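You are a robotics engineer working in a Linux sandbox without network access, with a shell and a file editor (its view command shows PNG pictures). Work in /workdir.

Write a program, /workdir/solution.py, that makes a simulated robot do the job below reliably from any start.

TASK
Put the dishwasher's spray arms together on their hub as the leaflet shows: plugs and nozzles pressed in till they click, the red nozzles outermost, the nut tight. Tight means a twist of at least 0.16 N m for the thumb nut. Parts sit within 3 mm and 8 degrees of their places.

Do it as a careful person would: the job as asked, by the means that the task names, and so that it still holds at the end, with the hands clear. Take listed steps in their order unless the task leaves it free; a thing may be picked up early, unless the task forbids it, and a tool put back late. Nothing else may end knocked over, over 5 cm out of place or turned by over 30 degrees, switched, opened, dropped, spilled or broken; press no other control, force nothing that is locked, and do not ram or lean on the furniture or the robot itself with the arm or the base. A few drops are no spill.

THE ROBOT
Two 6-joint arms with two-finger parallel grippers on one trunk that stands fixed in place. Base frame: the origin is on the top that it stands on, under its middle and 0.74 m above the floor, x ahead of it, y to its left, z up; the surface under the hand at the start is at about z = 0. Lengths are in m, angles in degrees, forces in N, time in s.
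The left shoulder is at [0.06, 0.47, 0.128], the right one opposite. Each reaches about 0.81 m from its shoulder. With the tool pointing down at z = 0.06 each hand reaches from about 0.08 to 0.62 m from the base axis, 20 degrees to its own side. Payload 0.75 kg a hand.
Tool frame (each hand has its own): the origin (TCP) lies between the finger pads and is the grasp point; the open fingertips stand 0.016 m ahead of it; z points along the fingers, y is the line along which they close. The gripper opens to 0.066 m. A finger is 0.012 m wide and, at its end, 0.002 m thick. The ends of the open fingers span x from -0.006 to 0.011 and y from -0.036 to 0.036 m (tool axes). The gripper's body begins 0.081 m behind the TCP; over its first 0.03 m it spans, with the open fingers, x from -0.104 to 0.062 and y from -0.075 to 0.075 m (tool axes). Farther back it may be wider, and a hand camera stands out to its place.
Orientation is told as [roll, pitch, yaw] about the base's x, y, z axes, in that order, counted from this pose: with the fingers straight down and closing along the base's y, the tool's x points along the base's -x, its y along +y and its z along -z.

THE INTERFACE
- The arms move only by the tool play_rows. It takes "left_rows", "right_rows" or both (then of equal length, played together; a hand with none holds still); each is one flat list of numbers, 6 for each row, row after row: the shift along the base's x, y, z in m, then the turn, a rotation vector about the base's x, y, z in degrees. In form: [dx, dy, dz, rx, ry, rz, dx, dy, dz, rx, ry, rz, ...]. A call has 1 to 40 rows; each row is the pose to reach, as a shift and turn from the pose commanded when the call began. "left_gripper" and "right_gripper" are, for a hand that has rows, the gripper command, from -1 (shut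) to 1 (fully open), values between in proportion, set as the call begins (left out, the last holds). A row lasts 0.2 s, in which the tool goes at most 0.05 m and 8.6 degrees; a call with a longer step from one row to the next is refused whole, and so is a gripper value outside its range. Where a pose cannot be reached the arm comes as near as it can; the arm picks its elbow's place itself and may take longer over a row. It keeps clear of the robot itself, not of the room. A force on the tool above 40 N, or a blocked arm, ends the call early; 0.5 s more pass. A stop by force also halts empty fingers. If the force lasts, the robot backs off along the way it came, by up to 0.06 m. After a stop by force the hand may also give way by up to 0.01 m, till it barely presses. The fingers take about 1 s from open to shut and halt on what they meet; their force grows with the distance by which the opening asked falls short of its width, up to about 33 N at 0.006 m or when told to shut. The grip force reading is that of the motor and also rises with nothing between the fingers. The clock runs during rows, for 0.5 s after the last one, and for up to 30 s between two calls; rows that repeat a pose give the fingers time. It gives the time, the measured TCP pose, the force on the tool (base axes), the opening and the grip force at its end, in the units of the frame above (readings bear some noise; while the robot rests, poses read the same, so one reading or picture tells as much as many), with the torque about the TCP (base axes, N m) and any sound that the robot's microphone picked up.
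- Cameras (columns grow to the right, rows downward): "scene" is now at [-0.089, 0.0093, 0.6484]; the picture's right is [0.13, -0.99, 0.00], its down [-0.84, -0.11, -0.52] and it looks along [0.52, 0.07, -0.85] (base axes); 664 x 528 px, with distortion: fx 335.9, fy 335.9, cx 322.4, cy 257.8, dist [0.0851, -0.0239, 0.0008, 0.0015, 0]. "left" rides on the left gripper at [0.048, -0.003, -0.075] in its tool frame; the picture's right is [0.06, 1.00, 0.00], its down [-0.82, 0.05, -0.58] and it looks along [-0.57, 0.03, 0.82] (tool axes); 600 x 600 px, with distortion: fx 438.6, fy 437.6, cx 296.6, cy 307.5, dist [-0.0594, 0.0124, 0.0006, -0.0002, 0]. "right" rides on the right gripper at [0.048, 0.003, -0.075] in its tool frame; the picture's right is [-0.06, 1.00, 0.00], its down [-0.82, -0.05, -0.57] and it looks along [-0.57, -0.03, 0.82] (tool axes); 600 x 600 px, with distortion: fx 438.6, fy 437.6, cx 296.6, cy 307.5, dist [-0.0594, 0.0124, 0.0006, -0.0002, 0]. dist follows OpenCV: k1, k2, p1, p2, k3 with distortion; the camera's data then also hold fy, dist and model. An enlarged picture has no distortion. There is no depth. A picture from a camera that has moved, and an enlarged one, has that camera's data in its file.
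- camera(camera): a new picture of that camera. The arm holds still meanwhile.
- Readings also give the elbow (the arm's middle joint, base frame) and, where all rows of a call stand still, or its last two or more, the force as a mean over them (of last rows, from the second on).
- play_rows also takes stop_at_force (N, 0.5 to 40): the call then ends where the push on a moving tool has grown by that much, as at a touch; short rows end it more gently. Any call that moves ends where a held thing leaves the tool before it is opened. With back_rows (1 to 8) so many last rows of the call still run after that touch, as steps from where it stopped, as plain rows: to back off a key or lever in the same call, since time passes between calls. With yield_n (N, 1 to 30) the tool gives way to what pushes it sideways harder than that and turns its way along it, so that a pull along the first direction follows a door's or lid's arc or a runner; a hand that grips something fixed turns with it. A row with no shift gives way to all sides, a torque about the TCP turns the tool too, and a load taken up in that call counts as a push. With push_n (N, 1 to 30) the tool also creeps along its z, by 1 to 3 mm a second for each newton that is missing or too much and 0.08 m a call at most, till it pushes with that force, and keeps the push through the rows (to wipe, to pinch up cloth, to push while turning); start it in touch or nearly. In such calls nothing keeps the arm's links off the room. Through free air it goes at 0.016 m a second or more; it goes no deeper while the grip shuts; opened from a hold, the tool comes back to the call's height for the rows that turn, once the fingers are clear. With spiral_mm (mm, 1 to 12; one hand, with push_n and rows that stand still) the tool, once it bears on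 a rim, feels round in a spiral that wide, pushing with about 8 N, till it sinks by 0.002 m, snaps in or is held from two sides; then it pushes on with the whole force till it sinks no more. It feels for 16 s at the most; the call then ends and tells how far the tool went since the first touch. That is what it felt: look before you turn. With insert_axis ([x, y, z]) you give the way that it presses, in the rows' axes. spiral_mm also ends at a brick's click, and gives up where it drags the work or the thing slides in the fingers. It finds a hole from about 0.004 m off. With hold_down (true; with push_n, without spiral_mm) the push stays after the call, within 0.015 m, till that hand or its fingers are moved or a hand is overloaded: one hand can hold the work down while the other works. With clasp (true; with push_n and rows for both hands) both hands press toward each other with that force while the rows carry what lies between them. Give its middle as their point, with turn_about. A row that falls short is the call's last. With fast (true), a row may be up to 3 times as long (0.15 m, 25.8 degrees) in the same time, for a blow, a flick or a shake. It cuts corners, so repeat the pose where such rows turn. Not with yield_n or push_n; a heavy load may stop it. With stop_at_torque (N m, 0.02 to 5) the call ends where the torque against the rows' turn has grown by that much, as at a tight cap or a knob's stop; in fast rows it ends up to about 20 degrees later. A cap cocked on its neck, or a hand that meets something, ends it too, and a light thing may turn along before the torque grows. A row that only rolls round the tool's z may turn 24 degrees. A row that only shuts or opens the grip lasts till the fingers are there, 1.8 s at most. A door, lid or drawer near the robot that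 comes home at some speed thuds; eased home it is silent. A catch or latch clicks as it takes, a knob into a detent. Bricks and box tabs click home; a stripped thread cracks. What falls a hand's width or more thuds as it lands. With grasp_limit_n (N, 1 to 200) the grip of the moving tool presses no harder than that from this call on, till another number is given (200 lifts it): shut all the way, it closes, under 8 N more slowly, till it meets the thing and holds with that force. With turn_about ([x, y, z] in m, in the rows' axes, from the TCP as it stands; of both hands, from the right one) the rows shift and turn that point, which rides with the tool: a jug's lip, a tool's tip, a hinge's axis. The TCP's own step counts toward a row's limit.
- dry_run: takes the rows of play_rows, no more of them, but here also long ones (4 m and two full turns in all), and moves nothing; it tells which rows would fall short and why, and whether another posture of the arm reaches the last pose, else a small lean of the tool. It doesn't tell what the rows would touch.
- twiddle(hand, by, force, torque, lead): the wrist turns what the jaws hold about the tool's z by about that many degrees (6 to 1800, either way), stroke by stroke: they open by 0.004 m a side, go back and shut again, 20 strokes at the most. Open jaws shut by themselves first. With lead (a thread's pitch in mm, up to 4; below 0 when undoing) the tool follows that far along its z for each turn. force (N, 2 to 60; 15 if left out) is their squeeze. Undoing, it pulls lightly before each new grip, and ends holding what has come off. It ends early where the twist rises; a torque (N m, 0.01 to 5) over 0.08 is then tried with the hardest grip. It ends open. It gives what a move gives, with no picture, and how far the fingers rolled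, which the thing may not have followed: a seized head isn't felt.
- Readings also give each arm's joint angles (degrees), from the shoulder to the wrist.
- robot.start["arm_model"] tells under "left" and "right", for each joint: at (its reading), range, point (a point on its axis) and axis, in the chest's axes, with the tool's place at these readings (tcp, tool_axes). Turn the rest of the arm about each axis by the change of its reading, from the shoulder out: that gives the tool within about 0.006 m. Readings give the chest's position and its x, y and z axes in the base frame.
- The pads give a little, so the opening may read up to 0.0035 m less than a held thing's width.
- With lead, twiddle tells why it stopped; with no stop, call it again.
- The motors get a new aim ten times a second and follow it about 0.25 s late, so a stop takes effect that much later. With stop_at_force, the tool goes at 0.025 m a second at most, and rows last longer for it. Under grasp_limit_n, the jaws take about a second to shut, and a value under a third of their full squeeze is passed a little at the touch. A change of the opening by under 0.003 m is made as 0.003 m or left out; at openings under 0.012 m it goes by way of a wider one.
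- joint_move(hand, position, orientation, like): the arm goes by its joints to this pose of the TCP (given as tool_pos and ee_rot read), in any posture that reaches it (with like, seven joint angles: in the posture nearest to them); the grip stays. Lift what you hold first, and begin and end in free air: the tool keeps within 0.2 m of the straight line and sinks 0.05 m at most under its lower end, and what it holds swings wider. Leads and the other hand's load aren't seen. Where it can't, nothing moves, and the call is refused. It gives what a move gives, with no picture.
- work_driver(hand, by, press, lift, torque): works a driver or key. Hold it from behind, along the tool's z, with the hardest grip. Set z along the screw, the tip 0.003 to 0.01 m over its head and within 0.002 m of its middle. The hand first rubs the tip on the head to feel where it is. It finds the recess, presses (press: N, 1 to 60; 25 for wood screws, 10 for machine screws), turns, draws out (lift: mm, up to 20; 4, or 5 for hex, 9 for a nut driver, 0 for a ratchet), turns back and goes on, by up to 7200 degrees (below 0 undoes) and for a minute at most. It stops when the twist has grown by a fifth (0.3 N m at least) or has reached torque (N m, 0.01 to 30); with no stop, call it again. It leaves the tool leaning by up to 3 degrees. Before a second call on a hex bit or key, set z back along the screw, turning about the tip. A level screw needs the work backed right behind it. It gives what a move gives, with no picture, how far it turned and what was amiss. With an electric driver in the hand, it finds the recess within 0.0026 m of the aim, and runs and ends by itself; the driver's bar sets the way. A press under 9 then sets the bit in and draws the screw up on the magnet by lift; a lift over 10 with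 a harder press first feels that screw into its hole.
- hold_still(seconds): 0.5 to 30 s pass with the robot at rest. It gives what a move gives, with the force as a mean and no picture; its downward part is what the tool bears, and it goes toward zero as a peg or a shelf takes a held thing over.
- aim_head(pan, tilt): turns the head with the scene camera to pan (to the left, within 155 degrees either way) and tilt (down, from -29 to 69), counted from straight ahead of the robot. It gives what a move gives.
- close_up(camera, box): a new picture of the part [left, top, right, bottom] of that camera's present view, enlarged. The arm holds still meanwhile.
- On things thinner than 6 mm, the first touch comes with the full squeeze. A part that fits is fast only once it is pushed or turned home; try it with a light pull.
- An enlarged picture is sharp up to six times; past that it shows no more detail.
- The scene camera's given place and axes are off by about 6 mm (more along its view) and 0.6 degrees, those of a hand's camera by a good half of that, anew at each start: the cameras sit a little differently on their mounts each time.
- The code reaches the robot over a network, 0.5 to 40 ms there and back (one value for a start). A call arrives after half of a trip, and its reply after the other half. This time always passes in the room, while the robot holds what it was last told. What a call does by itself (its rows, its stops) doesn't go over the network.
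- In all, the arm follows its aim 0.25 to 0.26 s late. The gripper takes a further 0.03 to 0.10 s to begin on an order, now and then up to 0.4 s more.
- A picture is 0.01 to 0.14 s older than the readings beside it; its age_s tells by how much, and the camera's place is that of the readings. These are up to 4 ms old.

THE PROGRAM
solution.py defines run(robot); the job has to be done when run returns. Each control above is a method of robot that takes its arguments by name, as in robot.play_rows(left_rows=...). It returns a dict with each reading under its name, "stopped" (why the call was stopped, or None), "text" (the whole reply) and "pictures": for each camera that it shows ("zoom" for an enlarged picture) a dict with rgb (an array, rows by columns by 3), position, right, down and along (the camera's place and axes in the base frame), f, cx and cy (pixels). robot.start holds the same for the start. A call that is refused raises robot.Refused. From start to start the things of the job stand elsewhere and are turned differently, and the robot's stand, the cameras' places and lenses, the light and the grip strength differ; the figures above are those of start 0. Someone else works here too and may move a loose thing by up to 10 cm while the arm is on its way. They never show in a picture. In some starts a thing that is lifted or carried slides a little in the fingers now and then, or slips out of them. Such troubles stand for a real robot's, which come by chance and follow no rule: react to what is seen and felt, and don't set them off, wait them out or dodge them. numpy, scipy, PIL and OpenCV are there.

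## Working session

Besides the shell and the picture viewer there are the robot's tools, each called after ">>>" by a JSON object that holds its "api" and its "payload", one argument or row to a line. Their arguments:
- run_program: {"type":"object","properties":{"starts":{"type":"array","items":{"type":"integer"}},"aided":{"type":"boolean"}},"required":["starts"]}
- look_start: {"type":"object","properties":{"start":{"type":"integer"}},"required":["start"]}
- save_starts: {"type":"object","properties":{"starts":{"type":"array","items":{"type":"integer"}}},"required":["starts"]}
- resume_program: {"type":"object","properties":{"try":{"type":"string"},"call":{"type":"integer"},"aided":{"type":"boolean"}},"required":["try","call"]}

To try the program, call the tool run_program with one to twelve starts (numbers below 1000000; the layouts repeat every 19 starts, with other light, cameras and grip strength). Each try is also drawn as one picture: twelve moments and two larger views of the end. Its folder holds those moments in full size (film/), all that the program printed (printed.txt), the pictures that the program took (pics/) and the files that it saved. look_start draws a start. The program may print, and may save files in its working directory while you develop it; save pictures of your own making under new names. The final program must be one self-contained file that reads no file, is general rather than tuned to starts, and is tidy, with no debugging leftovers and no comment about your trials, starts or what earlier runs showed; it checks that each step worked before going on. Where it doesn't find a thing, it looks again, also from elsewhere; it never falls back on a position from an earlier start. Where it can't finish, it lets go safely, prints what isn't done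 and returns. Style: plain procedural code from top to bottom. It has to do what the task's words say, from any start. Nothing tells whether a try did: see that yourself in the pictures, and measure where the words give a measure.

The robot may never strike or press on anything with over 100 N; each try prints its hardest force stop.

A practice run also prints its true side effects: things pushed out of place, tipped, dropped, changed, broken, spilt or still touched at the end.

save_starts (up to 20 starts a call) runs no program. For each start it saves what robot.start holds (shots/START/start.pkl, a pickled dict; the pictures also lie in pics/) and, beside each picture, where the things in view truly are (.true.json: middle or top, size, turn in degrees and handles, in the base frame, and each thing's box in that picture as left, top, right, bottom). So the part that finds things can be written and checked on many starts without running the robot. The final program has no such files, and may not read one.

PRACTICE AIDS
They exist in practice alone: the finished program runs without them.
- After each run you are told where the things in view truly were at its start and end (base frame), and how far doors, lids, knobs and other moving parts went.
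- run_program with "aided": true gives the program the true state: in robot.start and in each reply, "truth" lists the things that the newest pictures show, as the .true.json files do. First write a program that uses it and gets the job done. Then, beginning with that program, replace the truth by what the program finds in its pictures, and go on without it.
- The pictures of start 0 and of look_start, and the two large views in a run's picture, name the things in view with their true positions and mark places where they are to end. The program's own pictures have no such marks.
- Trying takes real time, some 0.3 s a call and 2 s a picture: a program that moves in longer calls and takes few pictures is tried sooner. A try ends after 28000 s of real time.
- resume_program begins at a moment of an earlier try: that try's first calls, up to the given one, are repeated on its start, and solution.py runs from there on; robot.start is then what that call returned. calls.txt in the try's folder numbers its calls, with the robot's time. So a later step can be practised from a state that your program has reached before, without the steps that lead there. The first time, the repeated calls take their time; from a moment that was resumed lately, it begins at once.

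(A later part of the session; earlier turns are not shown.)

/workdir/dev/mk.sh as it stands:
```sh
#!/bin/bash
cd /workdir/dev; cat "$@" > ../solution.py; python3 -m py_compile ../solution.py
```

```bash
cd /workdir/src; cat f_plan.py g_hands.py
```

```text
# ---------------------------------------------------------------- choosing how to hold and where to go

BODY = np.array([[-104, -75, -120], [66, 75, -81]])
WRIST = np.array([[-104, -45, -220], [50, 45, -120]])
CAMERA = np.array([[25, -25, -100], [72, 25, -62]])
FINGER_TIP = np.array([[-1.7, 0], [8.4, 1.8]])
FINGER_ROOT = np.array([[-25, 0], [21, 31.5]])
LEANS = (0, 12, 24, 35, 44, 54, -12, -24, -36)
CAMERA_AXIS = np.array([-0.57, 0, 0.82])
EASY, NO_ROOM = 14, 20


def corners_of(box):
    return np.array(np.meshgrid(*box.T)).reshape(3, -1).T


def fixtures():
    """Points on the trays' rims and collars and on the robot's post and bases, and fences beyond the trays."""
    right, left = job["trays"]["right"], job["trays"]["left"]
    rims = [tray + inset * (tray.mean(0) - tray) for tray in (right, left) for inset in (0, 0.03)]
    points = [np.linspace([*a, 12], [*b, 12], 100) for rim in rims for a, b in zip(rim, np.roll(rim, 1, 0))]
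    axes = turn(z=heading(right[1] - right[0]))
    collared = [thing for thing in known_things() if thing["hand"] == "right" and tilt_of(thing["T"]) < 20]
    rows = np.array([thing["T"][:3, 3] @ axes for thing in collared]).reshape(-1, 3)
    points += [circle(8, 11, 8) + axes @ [u, v, 0] for u in rows[:, 0] for v in rows[:, 1]]
    for z in range(10, 330, 20):
        points.append(circle(50, z))
        points += [circle(100 if z < 40 else 70, z, 24) + arm["shoulder"] * [1, 1, 0] for arm in arms.values() if z < 180]
        points.append(grid((left[:, 0].max() + 30 + 0.3 * z, left[:, 1].min() - 40), (left[:, 0].max() + 30 + 0.3 * z, 600), 25) + [0, 0, z])
        for y in max(585, left[:, 1].max() + 30), min(-585, right[:, 1].min() - 180):
            points.append(grid((100, y), (600, y), 25) + [0, 0, z])
    for z in (20, 50, 80, 110):
        points.append(grid((315, right[:, 1].min() - 200), (600, right[:, 1].min() - 10 - 0.2 * z), 25) + [0, 0, z])
    return np.vstack(points)


def surroundings(places, *but):
    points = np.vstack([job["fixtures"], *[apply(thing["T"], thing["shape"]["points"][::2]) for thing in known_things(*but)]])
    return points[KDTree(np.atleast_2d(places)[:, :2]).query(points[:, :2])[0] < 260]


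def gap_to(points, low, high):
    """How far the nearest point lies outside a box, or below zero how far inside."""
    beyond = np.maximum(low - points, points - high)
    return (norm(np.maximum(beyond, 0), axis=1) + np.minimum(beyond.max(1), 0)).min(initial=100)


def pose_cost(arm, T, points, width, opening):
    """How awkward a pose of the tool is: out of easy reach, or tight among the points round it."""
    if not (reachable(arm, T) and reachable(arm, raised(T, TRAVEL_HEIGHT - apply(T, TIP)[2]), 25)):
        return np.inf
    q, local = joints_for(arm, T), apply(inv(T), points)
    body = min(*[gap_to(local, *box) for box in (BODY, WRIST, CAMERA)], apply(T, corners_of(BODY))[:, 2].min() - TRAY_FLOOR)
    back = np.clip((TIP[2] - local[:, 2]) / 66, 0, 1)[:, None, None]
    low, high = (FINGER_TIP + (FINGER_ROOT - FINGER_TIP) * back + [[0, width / 2], [0, opening / 2]]).transpose(1, 0, 2)
    local[:, 1] = np.abs(local[:, 1])
    fingers = gap_to(local, np.c_[low, np.full(len(low), -81)], np.c_[high, np.full(len(low), TIP[2])])
    fingers = min(fingers, 2 + min(apply(T, finger_corners(opening, side))[:, 2].min() for side in (1, -1)))
    tight = 0.25 * max(4 - fingers, 0) ** 2 + 0.12 * max(14 - body, 0) ** 2
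    awkward = abs(q[5]) / 90 + max(62 - q[2], 0) / 10 + max(45 - q[4], 0) / 15 + max(abs(q[3]) - 45, 0) / 15
    awkward += 0.7 * max(45 - q[2], 0) + 0.4 * max(132 - tilt_of(T), 0)
    return tight + awkward + 6 * (1 + T[2, 2]) + 4 * abs(T[2, 1])


def widths_of(thing, hold=np.eye(4)):
    """The width that the fingers close on, across a thing or end to end, and how wide they open round it."""
    shape = thing["shape"]
    if abs(hold[1, 2]) > 0.7:
        return shape["height"], shape["height"] + 4 + shape["radius"] / 2
    spare = 14 if shape["radius"] > 10 else 5 if on_its_side(thing["T"]) else 9
    return 2 * shape["radius"], min(2 * shape["radius"] + spare, FULL_OPENING)


def grips(thing):
    """Poses of the tool in which its pads lie flat on the sides of a thing, each with a price.
    One that lies on its side may also be taken end to end, even a little askew."""
    shape, T = thing["shape"], thing["T"]
    low = T[2, 3] + shape["tips"] if tilt_of(T) < 45 else lowest_point(shape, T) + 1.5
    if on_its_side(T):
        ways = [(0, heading(T[:3, 2]) + yaw, side, False) for yaw in (0, 180) for side in (0, 12, -12, 24, -24)]
        ways += [(3 + abs(skew) / 6, heading(T[:3, 2]) + yaw + skew, 0, True) for yaw in (90, -90) for skew in (0, 13, -13)]
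    else:
        ways = [(0, heading(T[:3, 0]) + yaw, 0, False) for yaw in range(0, 360, 180 if "boss" in shape else 15)]
    for (price, yaw, side, endwise), lean in product(ways, LEANS):
        middle = apply(T, [0, 0, shape["height"] / 2 if endwise else shape["grip"]])
        axes = turn(z=yaw) @ turn(x=side) @ turn(y=-lean) @ DOWN
        room = middle[2] - low - abs(axes[2, :2]) @ [5, widths_of(thing)[1] / 2]
        depth = np.clip(room / -axes[2, 2], 2, 2.5 if endwise else 12)
        yield price, pose(middle, axes) @ pose((0 if thing["kind"] == "nut" else -TIP[0], 0, depth - TIP[2]))


def seat_cost(thing, goal, tool):
    """A spray arm goes on across the right arm's line of reach, which brings both its ends within that reach.
    The nut needs an upright hand. A hand sees the most of a spray arm when its fingers close along it."""
    if "boss" in thing["shape"]:
        return (wrap(heading(goal[:3, 0]) - bearing_of(arms["right"], goal[:3, 3]) - 90, 180) / 12) ** 2
    if thing["kind"] == "nut" and tool[2, 2] > -0.997:
        return np.inf
    return 4 * (1 - (tool[:3, 1] @ the(thing["goes on"])["T"][:3, 0]) ** 2) * (thing["goes on"] != "hub")


def best_goal(arm, thing, hold, goals):
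    """Of goals, each a pose of the thing and a price (None on its seat), the best for this hold: its cost and pose."""
    best, points = (np.inf, None), surroundings(np.array([goal[:3, 3] for goal, _ in goals]), thing)
    for goal, price in goals:
        T = goal @ inv(hold)
        price = seat_cost(thing, goal, T) if price is None else price
        if price < best[0] and T[2, 2] < -0.5 and T[2, :3] @ CAMERA_AXIS < -0.3:
            best = cheapest([best, (price + pose_cost(arm, T, points, *widths_of(thing, hold)), goal)])
    return best


def tried_before(thing, T):
    """A price that makes the next try come at a thing from another side."""
    return 4 * sum(np.trace(T[:3, :3].T @ tried[:3, :3]) > 2.9 for tried in thing["tried"])


def best_grip(arm, thing, goals):
    """The best grip on a thing from which one of the goals can be reached: its cost, and its pose or None."""
    points = surroundings(middle_of(thing), thing)
    costed = [(price + pose_cost(arm, T, points, *widths_of(thing, inv(T) @ thing["T"])), T) for price, T in grips(thing)]
    costed = [(cost + tried_before(thing, T), T) for cost, T in costed if cost < NO_ROOM]
    best, onward = (np.inf, None), {}
    for cost, T in sorted(costed, key=lambda pair: pair[0]):
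        if cost >= best[0]:
            break
        hold = inv(T) @ thing["T"]
        slant = tuple(np.round(10 * hold[:3, 2])) + (round(hold[1, 1]) * ("boss" in thing["shape"]),)
        if slant not in onward:
            onward[slant] = best_goal(arm, thing, hold, goals)[0]
        if onward[slant] < min(NO_ROOM, best[0] - cost) and clears_own_base(arm, T, widths_of(thing, hold)[1]):
            best = (cost + onward[slant], T)
    return best


def all_round(T, price):
    """Goals that leave a part's turn about its own axis free."""
    return [(T @ pose(axes=turn(z=angle)), price) for angle in range(0, 360, 15)]


def goals_for(thing):
    return all_round(seat_of(thing), None)


def clear_places(arm, thing):
    """The few roomiest places, on the table or a tray, within the arm's easy reach."""
    places = grid((190, -560), (460, 560), 10)
    places = places[np.abs(norm(places[:, :2] - arm["shoulder"][:2], axis=1) - 350) < 80]
    points = np.vstack([job["fixtures"], *[apply(other["T"], other["shape"]["points"]) for other in known_things(thing)]])
    room = KDTree(points[:, :2]).query(places[:, :2])[0]
    for place in places[peaks(room * (room > thing["shape"]["radius"] + 25), places, 72, 6)]:
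        on_tray = any(cv2.pointPolygonTest(tray.astype(np.float32), place[:2], False) > 0 for tray in job["trays"].values())
        yield place + [0, 0, TRAY_FLOOR * on_tray]


def rests_for(arm, thing):
    """The best ways to put a part down in the clear, priced by how easily it is taken to its seat from there."""
    if "boss" in thing["shape"]:
        return [(thing["came from"], 0)]
    priced = {True: [], False: []}
    for place in clear_places(arm, thing):
        for T in (np.eye(4), *tumbles_of(thing["shape"])[:24:2]):
            cost = min(best_grip(arm, dict(thing, T=pose(place) @ T), goals_for(thing))[0], 2 * NO_ROOM)
            priced[bool(tilt_of(T) < 20)].append((cost / 4, pose(place) @ T))
    upright, lying = (sorted(priced[key], key=lambda pair: pair[0]) for key in (True, False))
    topples = 6 * ("head" in thing["shape"])
    return [goal for price, T in [(price + topples, T) for price, T in upright[:2]] + lying[:10] for goal in all_round(T, price)]


# ---------------------------------------------------------------- picking and placing

SLIDES = sorted(product((0, 4, -4), (0, 4, -4), range(-30, 31, 6)), key=lambda slide: norm(np.divide(slide, (4, 4, 9))))


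def check_grip(arm):
    thing = arm["held"]
    if thing and abs(arm["width"] - arm["closed_on"]) > 4:
        arm["held"] = None
        raise Trouble(f"the {thing['kind']} slipped out of the fingers")


def slid(arm, x, z, angle):
    """The hold after the part has slid and pivoted between the pads."""
    middle = apply(arm["hold"], [0, 0, arm["held"]["shape"]["grip"]])
    return pose(middle + [x, 0, z], turn(y=angle)) @ pose(-middle) @ arm["hold"]


def look(arm):
    """A picture from a hand. What the hand holds may have slid, so it is measured in that picture."""
    view, thing = past_fingers(photo(arm), arm), arm["held"]
    if thing:
        check_grip(arm)
        tool, best = tool_at(arm), dict(share=0.0)
        thing["T"] = tool @ arm["hold"]
        own_view = view_for(view, thing)
        for slide in SLIDES:
            match = fit(own_view, thing["shape"], tool @ slid(arm, *slide), (2, 2, 2, 2), (12, 8, 5, 3, 2))
            best = match if match["share"] > best["share"] + 0.03 else best
            if best["share"] > 0.7:
                break
        if best["share"] < 0.5:
            raise Trouble(f"the {thing['kind']} cannot be made out between the fingers")
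        note("hold", change_of(inv(tool) @ best["T"] @ inv(arm["hold"])), best["share"], best["count"], slide)
        thing["T"], arm["hold"] = best["T"], inv(tool) @ best["T"]
    return view


def spot(view, thing, window=15):
    """Find a resting thing in a hand's picture near where it was. A spray arm on the hub may have rocked."""
    square_up()
    rocks = bool(thing["base"])
    match = sight(view, thing, window, (5, 1.5, 1.3, 3) if rocks else (5, 1, 0.5, 3))
    note("spot", thing["kind"], (match.get("T", thing["T"]) - thing["T"])[:3, 3], change_of(match.get("T", thing["T"]) @ inv(thing["T"]))[3:], match["share"], match.get("count"))
    if match["share"] < (0.65 if rocks else 0.55):
        raise Trouble(f"the {thing['kind']} is not where it was")
    if rocks:
        shift_thing(thing["base"], pose((match["T"] - thing["T"])[:3, 3] * [1, 1, 0]) @ thing["base"]["T"])
    shift_thing(thing, match["T"])


def follow(view, thing):
    """Keep track of a thing that was just seen and may now be mostly hidden."""
    match = fit(view_for(view, thing), thing["shape"], thing["T"], (1.5, 2, 0.6, 2), (20, 12, 8, 5, 3, 2))
    note("follow", thing["kind"], (match["T"] - thing["T"])[:3, 3], change_of(match["T"] @ inv(thing["T"]))[3:], match["share"], match["count"])
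    if match["share"] > 0.6:
        shift_thing(thing, match["T"])


def dipped(arm, q, depth, point):
    """The joints with the shoulder alone turned, so far that this point of the tool sinks by depth."""
    return q - np.eye(6)[1] * depth / jacobian(arm, q, point)[2, 1]


def miss_of(arm, goal, point, gap=0):
    """How far to the side and above its goal a point of the tool gets by sinking through the gap."""
    above = (apply(tool_at(arm), point) - apply(goal, point))[2]
    q = dipped(arm, arm["q"], above * (gap > 0), point)
    return norm((apply(tool_at(arm, q), point) - apply(goal, point))[:2]), above - gap


def settle(arm, goal, within, point=TIP, gap=0):
    """Move until the readings put this point of the tool at its goal, or in line with it a gap above."""
    hover = tool_at(arm, dipped(arm, joints_for(arm, goal), -gap, point))
    for attempt in range(10):
        move(arm, hover, stride=7, point=point)
        aside, above = miss_of(arm, goal, point, gap)
        if aside < within + 0.04 * attempt and abs(above) < (2 if gap else 1) + 0.1 * attempt:
            break
        if attempt > 1 and max(aside, above) > 4:
            raise Trouble(f"something is in the {arm['name']} hand's way")
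    note("settle", attempt, aside, above)


def relax(arm):
    """Stop pushing, without moving."""
    drive(arm, [arm["q"]] * 2, touching=True)


def take(arm, thing, grip):
    """Pick a thing up with this grip, looking at it twice on the way down."""
    hold = inv(grip) @ thing["T"]
    width, opening = widths_of(thing, hold)
    thing["tried"].append(grip)
    make_room_for(arm)
    travel(arm, backed_off(grip, 60), opening=min(opening + 25, FULL_OPENING))
    spot(look(arm), thing, 25)
    move(arm, backed_off(thing["T"] @ inv(hold), 24), stride=25, opening=opening)
    spot(look(arm), thing, 8)
    grip = thing["T"] @ inv(hold)
    move(arm, backed_off(grip, 16))
    settle(arm, grip, 1)
    set_fingers(arm, 0)
    note("width", arm["width"], width, apply(inv(grip) @ tool_at(arm), TIP) - TIP)
    if not -4.5 < arm["width"] - width < 2:
        set_fingers(arm, opening)
        raise Trouble(f"the fingers did not close on the {thing['kind']}")
    hold = inv(tool_at(arm)) @ thing["T"]
    hold[1, 3] -= apply(hold, [0, 0, thing["shape"]["height"] / 2])[1]
    arm.update(held=thing, hold=hold, closed_on=arm["width"])
    thing.update({"hand": arm["name"], "came from": thing["T"]})
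    move(arm, raised(tool_at(arm), 30), stride=10)
    check_grip(arm)


def let_go(arm, thing):
    arm["held"] = None
    relax(arm)
    set_fingers(arm, widths_of(thing, inv(tool_at(arm)) @ thing["T"])[1])


def bear_down(arm, path, push):
    """Follow a path of joint angles and bear down at its end with this force."""
    forces = [0] * len(path) + [push / 3, 2 * push / 3, push, push]
    return drive(arm, path + [path[-1]] * 4, push=np.outer(forces, [0, 0, -1]), touching=True)


def dip(arm, depth, push, point=TIP):
    """Sink by the shoulder alone, so that friction keeps the other joints where they were lined up."""
    depths = np.linspace(0, depth, int(depth / 2.5) + 2)[1:]
    return bear_down(arm, [dipped(arm, arm["q"], depth, point) for depth in depths], push)


def press(arm, most):
    """Push straight down, harder and harder until something clicks, and ease off again."""
    start, job["clicked"] = tool_at(arm), False
    for push in range(8, most + 1, 4):
        q = joints_for(arm, raised(start, max((tool_at(arm) - start)[2, 3], -12)))
        reply = drive(arm, [q] * 4, push=np.outer(push + np.array([-3, -1.5, 0, 0]), [0, 0, -1]), touching=True)
        note("press", push, apply(tool_at(arm), TIP) - apply(start, TIP), reply[arm["name"] + "_contact_force"], arm["width"])
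        if job["clicked"] or norm(reply[arm["name"] + "_contact_force"]) > 0.85 * most:
            break
    drive(arm, [q] * 4, push=np.outer(push * np.array([0.6, 0.3, 0, 0]), [0, 0, -1]), touching=True)


def foot_of(arm):
    """Where in the tool the held part's origin is."""
    return arm["hold"][:3, 3]


def set_down(arm, rests):
    """Put the held part down in one of these ways. If need be, it pivots between the pads as it lands."""
    thing = arm["held"]
    for angle in sorted(range(-36, 37, 12), key=abs):
        hold = slid(arm, 0, 0, angle)
        cost, goal = best_goal(arm, thing, hold, rests)
        if cost < NO_ROOM:
            break
    else:
        raise Trouble(f"there is no way to put the {thing['kind']} down as it is held")
    travel(arm, raised(goal, 20) @ inv(hold))
    check_grip(arm)
    settle(arm, goal @ inv(hold), 1.5, gap=4)
    dip(arm, 6, 1.5)
    thing["T"] = pose((tool_at(arm) @ hold - goal)[:3, 3] * [1, 1, 0]) @ goal
    let_go(arm, thing)
    move(arm, backed_off(tool_at(arm), 30), stride=10)


def turn_over(arm, thing):
    """If the arm can, put a part down so that it is easier to take to its seat; tells whether it did."""
    rests = rests_for(arm, thing)
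    note("rests", np.array([rest[1] for rest in rests[::24]]))
    cost, grip = best_grip(arm, thing, rests) if rests else (np.inf, None)
    if grip is not None:
        note("via", cost, 180 - tilt_of(grip), joints_for(arm, grip))
        take(arm, thing, grip)
        set_down(arm, rests)
    return grip is not None


def fetch(thing):
    """Pick a part up so that it can be put on its seat. One that lies awkwardly is first put down another way."""
    for limit in EASY if on_its_side(thing["T"]) else np.inf, np.inf, np.inf:
        hands = sorted(arms.values(), key=lambda arm: arm["name"] != thing["hand"])
        for arm in hands:
            cost, grip = best_grip(arm, thing, goals_for(thing))
            note("grip", thing["kind"], arm["name"], cost, None if grip is None else (180 - tilt_of(grip), joints_for(arm, grip)))
            if cost < limit:
                take(arm, thing, grip)
                return arm
        for arm in [] if "boss" in thing["shape"] else hands:
            if turn_over(arm, thing):
                break
    raise Trouble(f"there is no way to take the {thing['kind']} as it lies")


def entry_of(thing):
    """How far above its seat a part can catch: on its hole's rim, or on the step in the spindle."""
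    return thing["shape"].get("entry", SPINDLE_STEP - thing["seat"][2, 3])


def height_over_seat(thing):
    return (inv(seat_of(thing)) @ thing["T"])[2, 3]


def rocking(thing):
    """How far a spray arm sinks at a part's seat as it rocks on the spindle under a push."""
    return 0.05 * abs(thing["seat"][0, 3])


def in_hole(view, thing):
    """Whether the stem of the held plug or nozzle is in its hole, seen while its push rocks the spray arm."""
    base, side = the(thing["goes on"]), np.sign(thing["seat"][0, 3])
    view, edge = view_for(view, base), pose((16 * side, 0, 0))
    rocked = [edge @ pose(axes=turn(y=rock * side, z=spin)) @ inv(edge) for spin in (0, 3, -3) for rock in (3, 0)]
    matches = [fit(view, base["shape"], base["T"] @ T, (1.5, 2, 1.3, 2), (20, 12, 8, 5, 3, 2)) for T in rocked]
    best = max(matches, key=lambda match: match["share"])
    foot = (inv(best["T"] @ thing["seat"]) @ thing["T"])[:3, 3]
    note("in hole", thing["kind"], int(thing["seat"][0, 3]), thing["seat"][:3, :3] @ foot, change_of(inv(base["T"]) @ best["T"]), best["share"], best["count"])
    return best["share"] > 0.6 and best["count"] > 12 and norm(foot[:2]) < 1.5 and foot[2] < entry_of(thing) - 1.2


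def peek_past(arm, T, target):
    """The pose, shifted on the level until the camera sees the target past the held part."""
    thing, eye, options = arm["held"], apply(T, arm["mount"][:3, 3]), []
    points, into_part = surroundings(target, thing), inv(T @ arm["hold"])
    for x, y in product((-0.2, -0.28, -0.36), (0, 0.25, -0.25, 0.5, -0.5)):
        ray = T[:3, :3] @ [x, y, 1]
        shift = target - eye - ray * (target - eye)[2] / ray[2]
        if not hidden_by(thing["shape"], apply(into_part, circle(8) + target - shift), apply(into_part, eye)).any():
            options.append((3 * abs(y) - 8 * x + pose_cost(arm, pose(shift) @ T, points, 0, 0), pose(shift) @ T))
    cost, peek = cheapest(options)
    if cost > 2 * NO_ROOM:
        raise Trouble(f"there is no way to look past the {thing['kind']} as it is held")
    return peek


def centre_on_stud(view, nut):
    """The narrow arm sits loosely on the spindle, so the nut's seat is set by the stud itself."""
    base = the(nut["goes on"])
    match = fit(view, STUD, pose(apply(seat_of(nut), [0, 0, entry_of(nut)])), (1.5, 0.5, 0.3, 0.1), (12, 8, 5, 3, 2))
    note("stud", (inv(base["T"]) @ match["T"])[:3, 3], match["share"], match["count"])
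    if match["share"] > 0.7:
        nut["seat"][:2, 3] = (inv(base["T"]) @ match["T"])[:2, 3]


def line_up(arm, offset):
    """Look past the held part at its seat, then bring it in line with that (but for an offset), just clear of it."""
    def tool_over_entry(height):
        return pose(offset) @ seat_of(thing) @ pose((0, 0, entry_of(thing) + height)) @ inv(arm["hold"])

    thing, base = arm["held"], the(arm["held"]["goes on"])
    on_hub, roomy = base is the("hub"), "boss" in thing["shape"]
    gap = 4 + (SPINDLE_TOP - SPINDLE_STEP) * on_hub
    square_up()
    cost, goal = best_goal(arm, thing, arm["hold"], goals_for(thing))
    if cost >= NO_ROOM:
        raise Trouble(f"there is no way to put the {thing['kind']} in place as it is held")
    thing["seat"] = inv(base["T"]) @ goal
    travel(arm, peek_past(arm, tool_over_entry(gap + 22), apply(tool_over_entry(gap - 4), foot_of(arm))))
    view = look(arm)
    spot(view, base)
    if thing["kind"] == "nut":
        centre_on_stud(view, thing)
    move(arm, tool_over_entry(gap + (16 if roomy else 8)), stride=15)
    for attempt in range(7):
        settle(arm, tool_over_entry(0), 1 if roomy else 0.5, foot_of(arm), gap)
        view = look(arm)
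        if not on_hub:
            follow(view, base)
        aside, above = miss_of(arm, tool_over_entry(0), foot_of(arm), gap)
        note("lined up", aside, above)
        if aside < (1.4 if roomy else 0.8) + 0.1 * attempt and abs(above) < 3:
            return
    raise Trouble(f"the {thing['kind']} could not be lined up")


def inspect(arm, thing, find_base=spot):
    """Look at a part that was let go on its base; gives how high it stands over its seat."""
    view, shape = look(arm), thing["shape"].get("head", thing["shape"])
    find_base(view, thing["base"])
    view, seat = view_for(view, thing), seat_of(thing)
    for leans in [(0, 0, 0)], circle(6, count=6):
        guesses = [raised(seat, height) @ pose(axes=turn(*lean)) for height in range(0, 10, 3) for lean in leans]
        best = max((fit(view, shape, guess, (0.7, 2, 3, 3)) for guess in guesses), key=lambda match: match["share"])
        if best["share"] > 0.6:
            break
    note("inspect", thing["kind"], change_of(inv(seat) @ best["T"]), best["share"], best["count"])
    if best["share"] < 0.5 or tilt_of(inv(seat) @ best["T"]) > 8 + 2 * (inv(seat) @ best["T"])[2, 3]:
        raise Trouble(f"the {thing['kind']} is not on its seat")
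    thing["T"] = best["T"]
    return height_over_seat(thing)
```

```bash
cd /workdir/src; cat h_job.py x_dev.py x_main.py dev.sh mk.sh
```

```text
# ---------------------------------------------------------------- the job

TRIES = 8
STROKE = 160
SNUG, TIGHT = 0.09, 0.25


def place_for_hub(hub):
    """The nearest place to slide the hub to where both hands work on it with ease."""
    here = hub["T"][:3, 3]
    points = surroundings(here, *[thing for thing in things if thing["base"] or thing is hub])
    points = points[points[:, 2] < 40, :2]
    least = min(norm(points - here[:2], axis=1).min() - 1, 85)
    best = (np.inf, here)
    for place in [here * [1, 1, 0], *grid((250, -160), (340, 100), 10)]:
        way = np.linspace(here[:2], place[:2], 8)
        reach = {name: norm(place[:2] - arm["shoulder"][:2]) for name, arm in arms.items()}
        cost = max(reach["right"] - 485, 0) + max(reach["left"] - 560, 0) + 0.15 * norm(place - here)
        if cost < best[0] and norm(points - way[:, None], axis=2).min() > least:
            best = (cost, place)
    return best[1]


def spindle_grips(arm, hub, way):
    """Grips low on the bare spindle, each with its cost for dragging the hub this way."""
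    low = max([49] + [thing["T"][2, 3] + thing["shape"]["height"] for thing in things if thing["base"] is hub])
    points = surroundings(hub["T"][:3, 3] + way, hub)
    for yaw in range(0, 360, 15) if low < 112 else ():
        for lean in (15, 25, 35):
            T = tool_pose(hub["T"][:3, 3] + [0, 0, low + 14], yaw, lean) @ pose((0, 0, 6))
            cost = sum(pose_cost(arm, pose(shift) @ T, points, 14, 40) for shift in (0 * way, way))
            yield cost + 8 * (1 - (T[:3, 1] @ way / norm(way)) ** 2), arm, T


def centre_hub():
    """If the hub stands awkwardly, take it by its spindle and drag it to a better place."""
    hub = the("hub")
    place = place_for_hub(hub)
    way = (place - hub["T"][:3, 3]) * [1, 1, 0]
    free = [arm for arm in arms.values() if arm["calibrated"] and not arm["held"] and norm(way) > 15]
    options = [option for arm in free for option in spindle_grips(arm, hub, way) if option[0] < 2 * NO_ROOM]
    if not options:
        return
    _, arm, grip = cheapest(options)
    hold = inv(grip) @ hub["T"]
    make_room_for(arm)
    travel(arm, raised(grip, 175 - apply(grip, TIP)[2]), opening=FULL_OPENING)
    spot(look(arm), hub, 20)
    move(arm, hub["T"] @ inv(hold), stride=25, opening=40)
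    set_fingers(arm, 0)
    note("spindle", arm["name"], arm["width"], way)
    if not 9 < arm["width"] < 17:
        raise Trouble("the fingers did not close on the spindle")
    goal, hold, drag = tool_at(arm), inv(tool_at(arm)) @ hub["T"], np.zeros(3)
    for _ in range(8):
        way = (place - (tool_at(arm) @ hold)[:3, 3]) * [1, 1, 0]
        if norm(way) < 8:
            break
        step = way * min(0.8, 60 / norm(way))
        path = [joints_for(arm, T) for T in between(arm, goal, pose(step) @ goal, 6)]
        drags = np.linspace(drag, 3 * way / norm(way), len(path))
        drive(arm, path, push=drags, touching=True)
        goal, drag = pose(step) @ goal, drags[-1]
    relax(arm)
    shift_thing(hub, pose(((tool_at(arm) @ hold) - hub["T"])[:3, 3] * [1, 1, 0]) @ hub["T"])
    set_fingers(arm, FULL_OPENING)
    move(arm, raised(tool_at(arm), TRAVEL_HEIGHT - apply(tool_at(arm), TIP)[2]))
    spot(look(arm), hub, 20)


def start_in(arm):
    """Start the held part in its hole or on the spindle, and see that it has not caught on a rim.
    The spindle is hidden under the part, so the tries there step in and out along the arm's reach."""
    thing = arm["held"]
    on_hub = thing["goes on"] == "hub"
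    outward = turn(z=bearing_of(arm, seat_of(thing)[:3, 3]))[:, 0]
    for step in -0.5, -1.5, 0.5, -0.5, -2.5, 1.5, -0.5:
        line_up(arm, outward * step * on_hub)
        hover, job["clicked"] = tool_at(arm), False
        dip(arm, height_over_seat(thing) - entry_of(thing) + rocking(thing) + 4, 0, foot_of(arm))
        dip(arm, 8 if on_hub else 4, 3, foot_of(arm))
        if job["clicked"]:
            return
        view = look(arm)
        if "head" in thing["shape"]:
            if in_hole(view, thing):
                return
        else:
            if not on_hub:
                follow(view, the(thing["goes on"]))
            note("started", (inv(seat_of(thing)) @ thing["T"])[:3, 3], entry_of(thing))
            if height_over_seat(thing) < entry_of(thing) - (7 if on_hub else 4):
                return
        move(arm, raised(hover, 6), stride=8)
    raise Trouble(f"the {thing['kind']} does not go onto its seat")


def slide_down(arm):
    """Lower the held part along the spindle to its seat, in stages that show if it hangs."""
    thing = arm["held"]
    goal = raised(tool_at(arm), -height_over_seat(thing))
    for stage in (*range(int(height_over_seat(thing)) - 22, 5, -22), 0):
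        path = [joints_for(arm, T) for T in between(arm, tool_at(arm), raised(goal, stage), 10)]
        if stage:
            drive(arm, path, touching=True)
        else:
            bear_down(arm, path, 3)
        check_grip(arm)
        note("stage", stage, (tool_at(arm) - goal)[:3, 3])
        if (tool_at(arm) - goal)[2, 3] > stage + 7:
            raise Trouble(f"the {thing['kind']} hangs on the spindle")


def check_seat(arm, thing):
    travel(arm, viewpoint(arm, middle_of(thing), 20, 0, 0, 15), opening=FULL_OPENING)
    if abs(inspect(arm, thing)) > 4:
        raise Trouble(f"the {thing['kind']} is not down on its seat")


def over_head(thing, axes):
    """The tool with these axes and its fingertips, or their lower corner if it leans, on a plug's or nozzle's head."""
    top = apply(thing["T"], [0, 0, thing["shape"]["height"]])
    return pose(top, axes) @ pose(-TIP - [4 * (axes[2, 2] > -0.999), 0, 0])


def press_again(arm, thing, axes):
    """Press a plug or nozzle that stands in its hole, by turns held by its head and with the shut fingers on top."""
    thing["presses"] += 1
    if thing["presses"] % 2:
        grip = pose(middle_of(thing), axes) @ pose((-TIP[0], 0, 4 - TIP[2]))
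        move(arm, raised(grip, 18), opening=widths_of(thing)[1])
        settle(arm, grip, 0.7)
        set_fingers(arm, 0)
        dip(arm, rocking(thing), 3)
        press(arm, 32)
        let_go(arm, thing)
    else:
        move(arm, raised(over_head(thing, axes), 12), opening=0)
        settle(arm, over_head(thing, axes), 0.7, gap=4)
        dip(arm, 4 + rocking(thing), 3)
        press(arm, 36)


def press_home(arm, thing):
    """Check a plug or nozzle, and press it from one side after another until it has clicked home."""
    points = surroundings(middle_of(thing), thing)
    for _ in range(3):
        ways = [over_head(thing, tool_pose(np.zeros(3), yaw, lean)[:3, :3]) for yaw in range(0, 360, 15) for lean in (0, 12, 24)]
        way = min(ways, key=lambda T: pose_cost(arm, T, points, 0, 0) + seat_cost(thing, thing["T"], T) + tried_before(thing, T))
        thing["tried"].append(way)
        travel(arm, raised(way, 25), opening=40)
        if inspect(arm, thing) < 2.8 and job["clicked"]:
            return
        press_again(arm, thing, way[:3, :3])
        move(arm, raised(over_head(thing, way[:3, :3]), 25), stride=15, opening=40)
        if inspect(arm, thing) < (2.8 if job["clicked"] else 1.8):
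            return
    raise Trouble(f"the {thing['kind']} did not click home")


def tighten(arm, nut):
    """Screw the nut down stroke by stroke: quickly while it is far from its seat, then feeling for the twist."""
    def upright_over_nut():
        T = pose(nut["T"][:3, 3] + [0, 0, 4.5 + TIP[2]], DOWN)
        return T @ pose(axes=turn(z=joints_for(arm, T)[5] - arm["q"][5]))

    travel(arm, raised(upright_over_nut(), 35), opening=46)
    inspect(arm, nut)
    move(arm, raised(upright_over_nut(), 10), stride=15)
    free, twist, snug_steps = [], 0, 0
    for _ in range(14):
        roll(arm, arm["q"][5] - STROKE)
        left = inspect(arm, nut, follow)
        settle(arm, upright_over_nut(), 0.7, np.zeros(3))
        set_fingers(arm, 0)
        if not 29 < arm["width"] < 36:
            raise Trouble("the fingers did not close on the nut")
        dip(arm, 0.5, 2)
        while arm["q"][5] > 2 - STROKE and twist < TIGHT and snug_steps < 12:
            felt = roll(arm, min(3 if twist > SNUG else 12 if left < 3.5 else 110, arm["q"][5] + STROKE))
            free += [felt] if len(free) < 5 else []
            twist = felt - min(np.median(free), 0.15)
            snug_steps = snug_steps + 1 if twist > SNUG else 0
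            if twist > 0.06 or left > 3.5: note("twist", arm["q"][5], felt, twist, arm["width"])
        set_fingers(arm, 46)
        if twist >= TIGHT or snug_steps >= 12:
            break
    move(arm, raised(tool_at(arm), 35), stride=12)
    if inspect(arm, nut) > 2.5 or twist < 0.2:
        raise Trouble("the nut is not tight")


def fit_part(thing):
    """Take a part from wherever it is now to the end of its step in the leaflet."""
    arm = arms[thing["hand"]]
    if thing["T"] is None:
        hunt(thing)
    if thing["T"] is None:
        thing.update(base=the(thing["goes on"]), T=seat_of(thing))
    if not thing["base"]:
        arm = arm if arm["held"] else fetch(thing)
        make_room_for(arm)
        start_in(arm)
        if thing["goes on"] == "hub":
            slide_down(arm)
        thing.update(base=the(thing["goes on"]), T=tool_at(arm) @ arm["hold"], tried=[], presses=0)
        if "head" in thing["shape"] and not job["clicked"] and tilt_of(tool_at(arm)) > 160:
            arm["held"], thing["presses"] = None, 1
            press(arm, 28)
        let_go(arm, thing)
        move(arm, backed_off(tool_at(arm), 25), stride=12)
    make_room_for(arm)
    finish = tighten if thing["kind"] == "nut" else press_home if "head" in thing["shape"] else check_seat
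    finish(arm, thing)
    thing["done"], job["clicked"] = True, False


def calibrate_next_arm():
    arm = min((arm for arm in arms.values() if not arm["calibrated"]),
              key=lambda arm: norm(arm["shoulder"] - the("hub")["T"][:3, 3]))
    make_room_for(arm)
    calibrate(arm)


def clear_hands(afresh):
    """After trouble, open empty fingers and draw both hands back. To start the step afresh,
    also put down what they hold and stop trusting that its part is on its seat."""
    for arm in arms.values():
        with suppress(Trouble):
            check_grip(arm)
        if not arm["held"] and arm["width"] < 55:
            set_fingers(arm, arm["width"] + 10)
        if arm["aim"] is None:
            take_command(arm)
        park(arm)
    for arm in arms.values():
        if arm["held"] and afresh:
            set_down(arm, rests_for(arm, arm["held"]))
            park(arm)
    for thing in things:
        if thing["base"] and not thing["done"]:
            thing.update(T=seat_of(thing), base=None if afresh else thing["base"])


def persist(step, *arguments):
    """Do a step. When it goes wrong, clear the hands, look over the table anew and try again."""
    for attempt in range(TRIES):
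        try:
            if attempt or "fixtures" not in job:
                clear_hands(afresh=attempt % 2 == 0)
                survey()
            if the("hub")["T"] is None:
                hunt(the("hub"))
            if the("hub")["T"] is None:
                raise Trouble("the hub is nowhere to be seen")
            centre_hub()
            return step(*arguments)
        except Trouble as trouble:
            print(f"Trying again, as {trouble}.")
            checkpoint("trouble")
    raise Trouble("the tries are used up")


def set_up(robot):
    job.clear()
    job.update(robot=robot, clicked=False)
    arms.update({name: set_up_arm(name, robot.start) for name in ("left", "right")})
    take_readings(robot.start)
    things[:] = [{"kind": kind, "shape": SHAPES[kind], "hand": SHAPES[kind]["zone"], "goes on": base,
                  "seat": pose((x, 0, z)), "T": None, "base": None, "done": base is None, "doubt": 8, "tried": [], "presses": 0}
                 for kind, base, x, z in [("hub", None, 0, 0), *LEAFLET]]
    robot.aim_head(pan=0, tilt=56)


def run(robot):
    set_up(robot)
    try:
        while not all(arm["calibrated"] for arm in arms.values()):
            persist(calibrate_next_arm)
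            checkpoint("calibrated")
        for thing in things:
            if not thing["done"]:
                persist(fit_part, thing)
                checkpoint(thing["kind"])
    except Trouble as trouble:
        print(f"Giving up: {trouble}.")
    for _ in range(3):
        with suppress(Trouble):
            clear_hands(afresh=True)
            break
    undone = [thing["kind"] for thing in things if not thing["done"]]
    print("Not fitted: " + ", ".join(undone) if undone else "The spray arms are put together.")


# ---- development only
import pickle, time, os
np.set_printoptions(precision=2, suppress=True, linewidth=200)
NOTES = [None]
def note(*a):
    print('   ', *([f'[{job["robot"].n}]'] if NOTES[0] else []), *[round(x, 2) if isinstance(x, float) else x for x in a], file=NOTES[0], flush=True)
def dump_state():
    idx = lambda t: None if t is None else [k for k, o in enumerate(things) if o is t][0]
    return pickle.dumps(({n: dict(a, held=idx(a['held'])) for n, a in arms.items()}, [{k: idx(v) if k == 'base' else v for k, v in t.items() if k != 'shape'} for t in things], {k: v for k, v in job.items() if k != 'robot'}))
def load_state(b):
    A, T, J = pickle.loads(b); things[:] = [dict(t, shape=SHAPES[t['kind']]) for t in T]; job.update(J)
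    if isinstance(job.get('trays'), list): job['trays'] = dict(zip(('right', 'left'), job['trays']))
    for t in things: t.setdefault('tried', []); t.setdefault('presses', 0)
    for t in things: t['base'] = None if t.get('base') is None else things[t['base']]
    arms.update({n: dict(a, held=None if a['held'] is None else things[a['held']]) for n, a in A.items()})
    for a in arms.values(): a.setdefault('scene_shift', np.zeros(3))
class Spy:
    def __init__(s, robot):
        s.r = robot; s.start = robot.start; s.Refused = robot.Refused; s.n = 0; s.t0 = time.time(); s.t = robot.start.get('t'); s.truth = robot.start.get('truth'); s.log = []
    def __getattr__(s, name):
        def call(**kw):
            r = getattr(s.r, name)(**kw); s.n += 1; s.t = r.get('t', s.t)
            if r.get('truth'): s.truth = r['truth']
            d = {k: v for k, v in r.items() if k != 'pictures'}
            if r.get('pictures'):
                d['pictures'] = {}
                for c, p in r['pictures'].items():
                    d['pictures'][c] = {k: v for k, v in p.items() if k != 'rgb'}
                    cv2.imwrite(f'c{s.n:04d}.png', p['rgb'][:, :, ::-1], [cv2.IMWRITE_PNG_COMPRESSION, 1])
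            s.log.append(dict(n=s.n, call=name, kw=kw, reply=d, tag=job.get('tag'), state=dump_state() if r.get('pictures') else None))
            if r.get('stopped'): print(f'  [{s.n}] STOP', r['stopped'])
            snd = [l for l in r.get('text', '').split('\n') if 'sound' in l.lower() or 'heard' in l.lower()]
            if snd: note(snd)
            return r
        return call
    def save(s):
        st = {k: v for k, v in s.start.items() if k != 'pictures'}; st['pictures'] = {c: {k: v for k, v in p.items() if k != 'rgb'} for c, p in s.start.get('pictures', {}).items()}
        pickle.dump((st, s.log), open('log.pkl', 'wb'))
        print('calls', s.n, 'sim', s.t, 'real', round(time.time() - s.t0))

def checkpoint(name):
    r = job['robot']; job['t'] = r.t; job['n'] = r.n + job.get('n0', 0); open(f'cp_{job["n"]:04d}.pkl', 'wb').write(dump_state()); note(f'== {name}: call {job["n"]} t {r.t}')
def restore(robot):
    """on a resumed try, load the checkpoint whose joint readings match"""
    import glob
    if robot.start['t'] < 1: return None
    for f in sorted(glob.glob('/workdir/runs/*/cp_*.pkl'), key=os.path.getmtime, reverse=True):
        A = pickle.load(open(f, 'rb'))[0]
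        if all(np.abs(inverse(a, read_pose(robot.start, n)) - a['q']).max() < 0.25 for n, a in A.items()) and abs(pickle.load(open(f, 'rb'))[2].get('t', -9) - robot.start['t']) < 3:
            load_state(open(f, 'rb').read()); job['robot'] = robot; job['n0'] = job['n']; print('restored', f); return os.path.basename(f)[3:-4]
    raise Exception('no checkpoint')
_run, _set_up, _print = run, set_up, print
def set_up(robot):
    if not restore(robot): _set_up(robot)
def print(*a, **k):
    _print(*a, **k)
    if not k: _print(*a, file=NOTES[0], flush=True)
def run(robot):
    robot = Spy(robot); NOTES[0] = open('notes.txt', 'w')
    try: _run(robot)
    finally: robot.save()
./mk.sh a_base.py b_shapes.py c_see.py d_arm.py e_look.py f_plan.py g_hands.py h_job.py x_dev.py x_main.py
#!/bin/bash
cd /workdir/src; cat "$@" > ../solution.py; python3 -m py_compile ../solution.py
```

```bash
cd /workdir/runs/034_start32; grep -n "==\|Trying\|Giving\|spindle\|STOP" notes.txt | head -60; sed -n 1,75p notes.txt | cut -c1-200
```

```text
16:    [28] == calibrated: call 28 t 52.2
18:    [32] spindle left 13.7 [-45.66 -66.72   0.  ]
20:Trying again, as the hub is not where it was.
21:    [43] == trouble: call 43 t 83.0
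37:    [67] == calibrated: call 67 t 127.4
55:    [95] == ring: call 95 t 180.7
70:Trying again, as the wide arm hangs on the spindle.
71:    [120] == trouble: call 120 t 226.6
93:Trying again, as the wide arm hangs on the spindle.
94:    [139] == trouble: call 139 t 259.3
123:Trying again, as the wide arm hangs on the spindle.
124:    [173] == trouble: call 173 t 328.0
146:Trying again, as the wide arm hangs on the spindle.
147:    [191] == trouble: call 191 t 359.9
176:Trying again, as the wide arm hangs on the spindle.
177:    [230] == trouble: call 230 t 441.1
202:Trying again, as the wide arm hangs on the spindle.
203:    [253] == trouble: call 253 t 483.2
232:Trying again, as the wide arm hangs on the spindle.
233:    [292] == trouble: call 292 t 555.7
255:Trying again, as the wide arm hangs on the spindle.
256:    [311] == trouble: call 311 t 589.4
257:Giving up: the tries are used up.
    [10] survey hub 1.19 [303.79  38.18   0.  ] 0.0
    [10] survey wide arm 1.35 [329.24 408.17  19.75] 0.0
    [10] survey narrow arm 1.34 [334.04 324.04  16.75] 0.0
    [10] survey ring 1.48 [266.38 242.57   9.75] 0.0
    [10] survey spacer 1.45 [387.7  266.27  14.75] 0.0
    [10] survey nut 1.45 [ 455.01 -323.61   16.75] 0.0
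    [10] survey plug 1.31 [ 425.08 -168.03   21.75] 0.0
    [10] survey plug 1.25 [ 440.04 -245.82   21.75] 0.0
    [10] survey red nozzle 1.21 [ 347.3  -265.26   21.25] 0.0
    [10] survey red nozzle 1.25 [ 230.63 -386.44   13.22] 90.0
    [10] survey white nozzle 1.25 [ 260.54 -283.21   21.25] 0.0
    [10] survey white nozzle 1.22 [ 332.34 -187.48   21.25] 0.0
    [10] survey white nozzle 1.21 [ 245.58 -205.43   21.25] 0.0
    [10] survey white nozzle 1.21 [ 363.75 -343.05   21.25] 0.0
    [28] calibrated left [ 0.24  0.18 -0.09 -1.13  0.85 -1.01 -1.38 -0.95 -0.31  2.99  6.18 -7.48 -0.31  0.57  0.01] [ 1.29  1.34  1.14  1.37  1.17  1.25  1.49  1.42  1.48  1.39  2.91  2.06  2.67  2.0
    [28] == calibrated: call 28 t 52.2
    [30] spot hub [-0.21  0.49  0.22] [ 0.05 -0.   -0.  ] 0.88 315
    [32] spindle left 13.7 [-45.66 -66.72   0.  ]
    [40] spot hub [-4.01  1.86 -0.04] [ 0.06 -0.03 -0.  ] 0.91 300
Trying again, as the hub is not where it was.
    [43] == trouble: call 43 t 83.0
    [49] survey hub 1.28 [150.09 -13.06   0.  ] 0.0
    [49] survey wide arm 1.35 [329.24 408.17  19.75] 0.0
    [49] survey narrow arm 1.33 [334.04 324.04  16.75] 0.0
    [49] survey ring 1.47 [266.38 242.57   9.75] 0.0
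    [49] survey spacer 1.44 [387.7  266.27  14.75] 0.0
    [49] survey nut 1.45 [ 455.01 -323.61   16.75] 0.0
    [49] survey plug 1.31 [ 425.08 -168.03   21.75] 0.0
    [49] survey plug 1.25 [ 440.04 -245.82   21.75] 0.0
    [49] survey red nozzle 1.21 [ 347.3  -265.26   21.25] 0.0
    [49] survey red nozzle 1.25 [ 230.63 -386.44   13.22] 90.0
    [49] survey white nozzle 1.25 [ 260.54 -283.21   21.25] 0.0
    [49] survey white nozzle 1.22 [ 332.34 -187.48   21.25] 0.0
    [49] survey white nozzle 1.21 [ 245.58 -205.43   21.25] 0.0
    [49] survey white nozzle 1.2 [ 363.75 -343.05   21.25] 0.0
    [67] calibrated right [-0.12 -0.55  0.84 -0.48 -0.83  0.96 -2.82 -1.7   1.02  1.33  3.5   0.86 -0.21  0.29  0.04] [1.85 1.49 1.66 1.4  1.83 1.56 1.73 1.55 1.78 2.93 1.75 3.12 2.35 1.59 2.44 1.27 1
    [67] == calibrated: call 67 t 127.4
    [67] grip ring left 5.47 (np.float64(24.0), array([  31.3 ,    4.58,  131.16,   34.02,   47.64, -110.51]))
    [70] spot ring [0.7  0.03 0.53] [-0.2   0.05 -0.  ] 0.97 111
    [72] spot ring [ 0.04 -0.07 -0.31] [-0.02 -0.    0.  ] 0.96 108
    [74] settle 0 0.56 -0.08
    [75] width 46.8 47.8 [-0.12 -0.39  0.15]
    [78] hold [-0.31  0.01 -0.14  0.12 -0.11 -0.05] 0.94 81 (0, 0, 0)
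    [78] spot hub [ 3.27 -0.6   0.05] [ 0.06 -0.11  0.  ] 0.98 184
    [83] settle 3 0.4 0.38
    [84] hold [ 0.01 -0.   -0.06 -0.02  0.03  0.01] 0.97 83 (0, 0, 0)
    [84] lined up 0.37 0.43
    [87] hold [-0.03 -0.02  0.17  0.02 -0.17 -0.01] 0.95 78 (0, 0, 0)
    [87] started [ 0.01  0.67 69.44] 81.0
    [88] stage 47 [-0.37 -0.3  46.72]
    [89] stage 25 [-0.15 -0.1  26.7 ]
    [90] stage 0 [-0.16  0.2   0.98]
    [95] spot hub [-0.03 -0.11 -0.16] [ 0.2  -0.05 -0.  ] 0.84 426
    [95] inspect ring [ 0.25  1.26  1.96 -0.2   0.14  0.  ] 0.89 96
    [95] == ring: call 95 t 180.7
    [95] grip wide arm left 1.0 (np.float64(0.0), array([ 12.19,  -0.44, 132.48,   1.13,  47.02,  16.43]))
    [97] spot wide arm [-0.22  0.59 -0.37] [-0.27  0.09 -0.37] 0.91 325
    [99] spot wide arm [ 0.06  0.16 -0.25] [ 0.12 -0.1   0.  ] 0.91 319
    [101] settle 0 0.65 0.29
    [102] width 49.6 49.9 [ 0.6  -0.16 -0.28]
    [105] hold [-0.08 -0.07  3.06 -0.06  0.07  0.3 ] 0.89 291 (0, 0, 0)
    [105] spot hub [-0.21  0.51 -0.14] [0.08 0.01 0.  ] 0.9 234
    [114] settle 7 0.57 -2.24
    [115] hold [-0.01 -0.01  0.   -0.06 -0.   -0.01] 0.95 310 (0, 0, 0)
    [115] lined up 0.58 -2.24
    [118] hold [ 0.    0.01  0.02 -0.01 -0.02  0.01] 0.93 305 (0, 0, 0)
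    [118] started [-0.31  0.28 61.9 ] 72.0
    [119] stage 39 [ 0.17 -0.57 41.09]
    [120] stage 17 [ 0.04 -0.27 32.14]
Trying again, as the wide arm hangs on the spindle.
    [120] == trouble: call 120 t 226.6
    [126] survey hub 1.21 [153.1  -13.06   0.  ] 0.0
    [126] survey narrow arm 1.31 [334.04 324.04  16.75] 0.0
    [126] survey spacer 1.45 [387.7  266.27  14.75] 0.0
    [126] survey nut 1.45 [ 455.01 -323.61   16.75] 0.0
```

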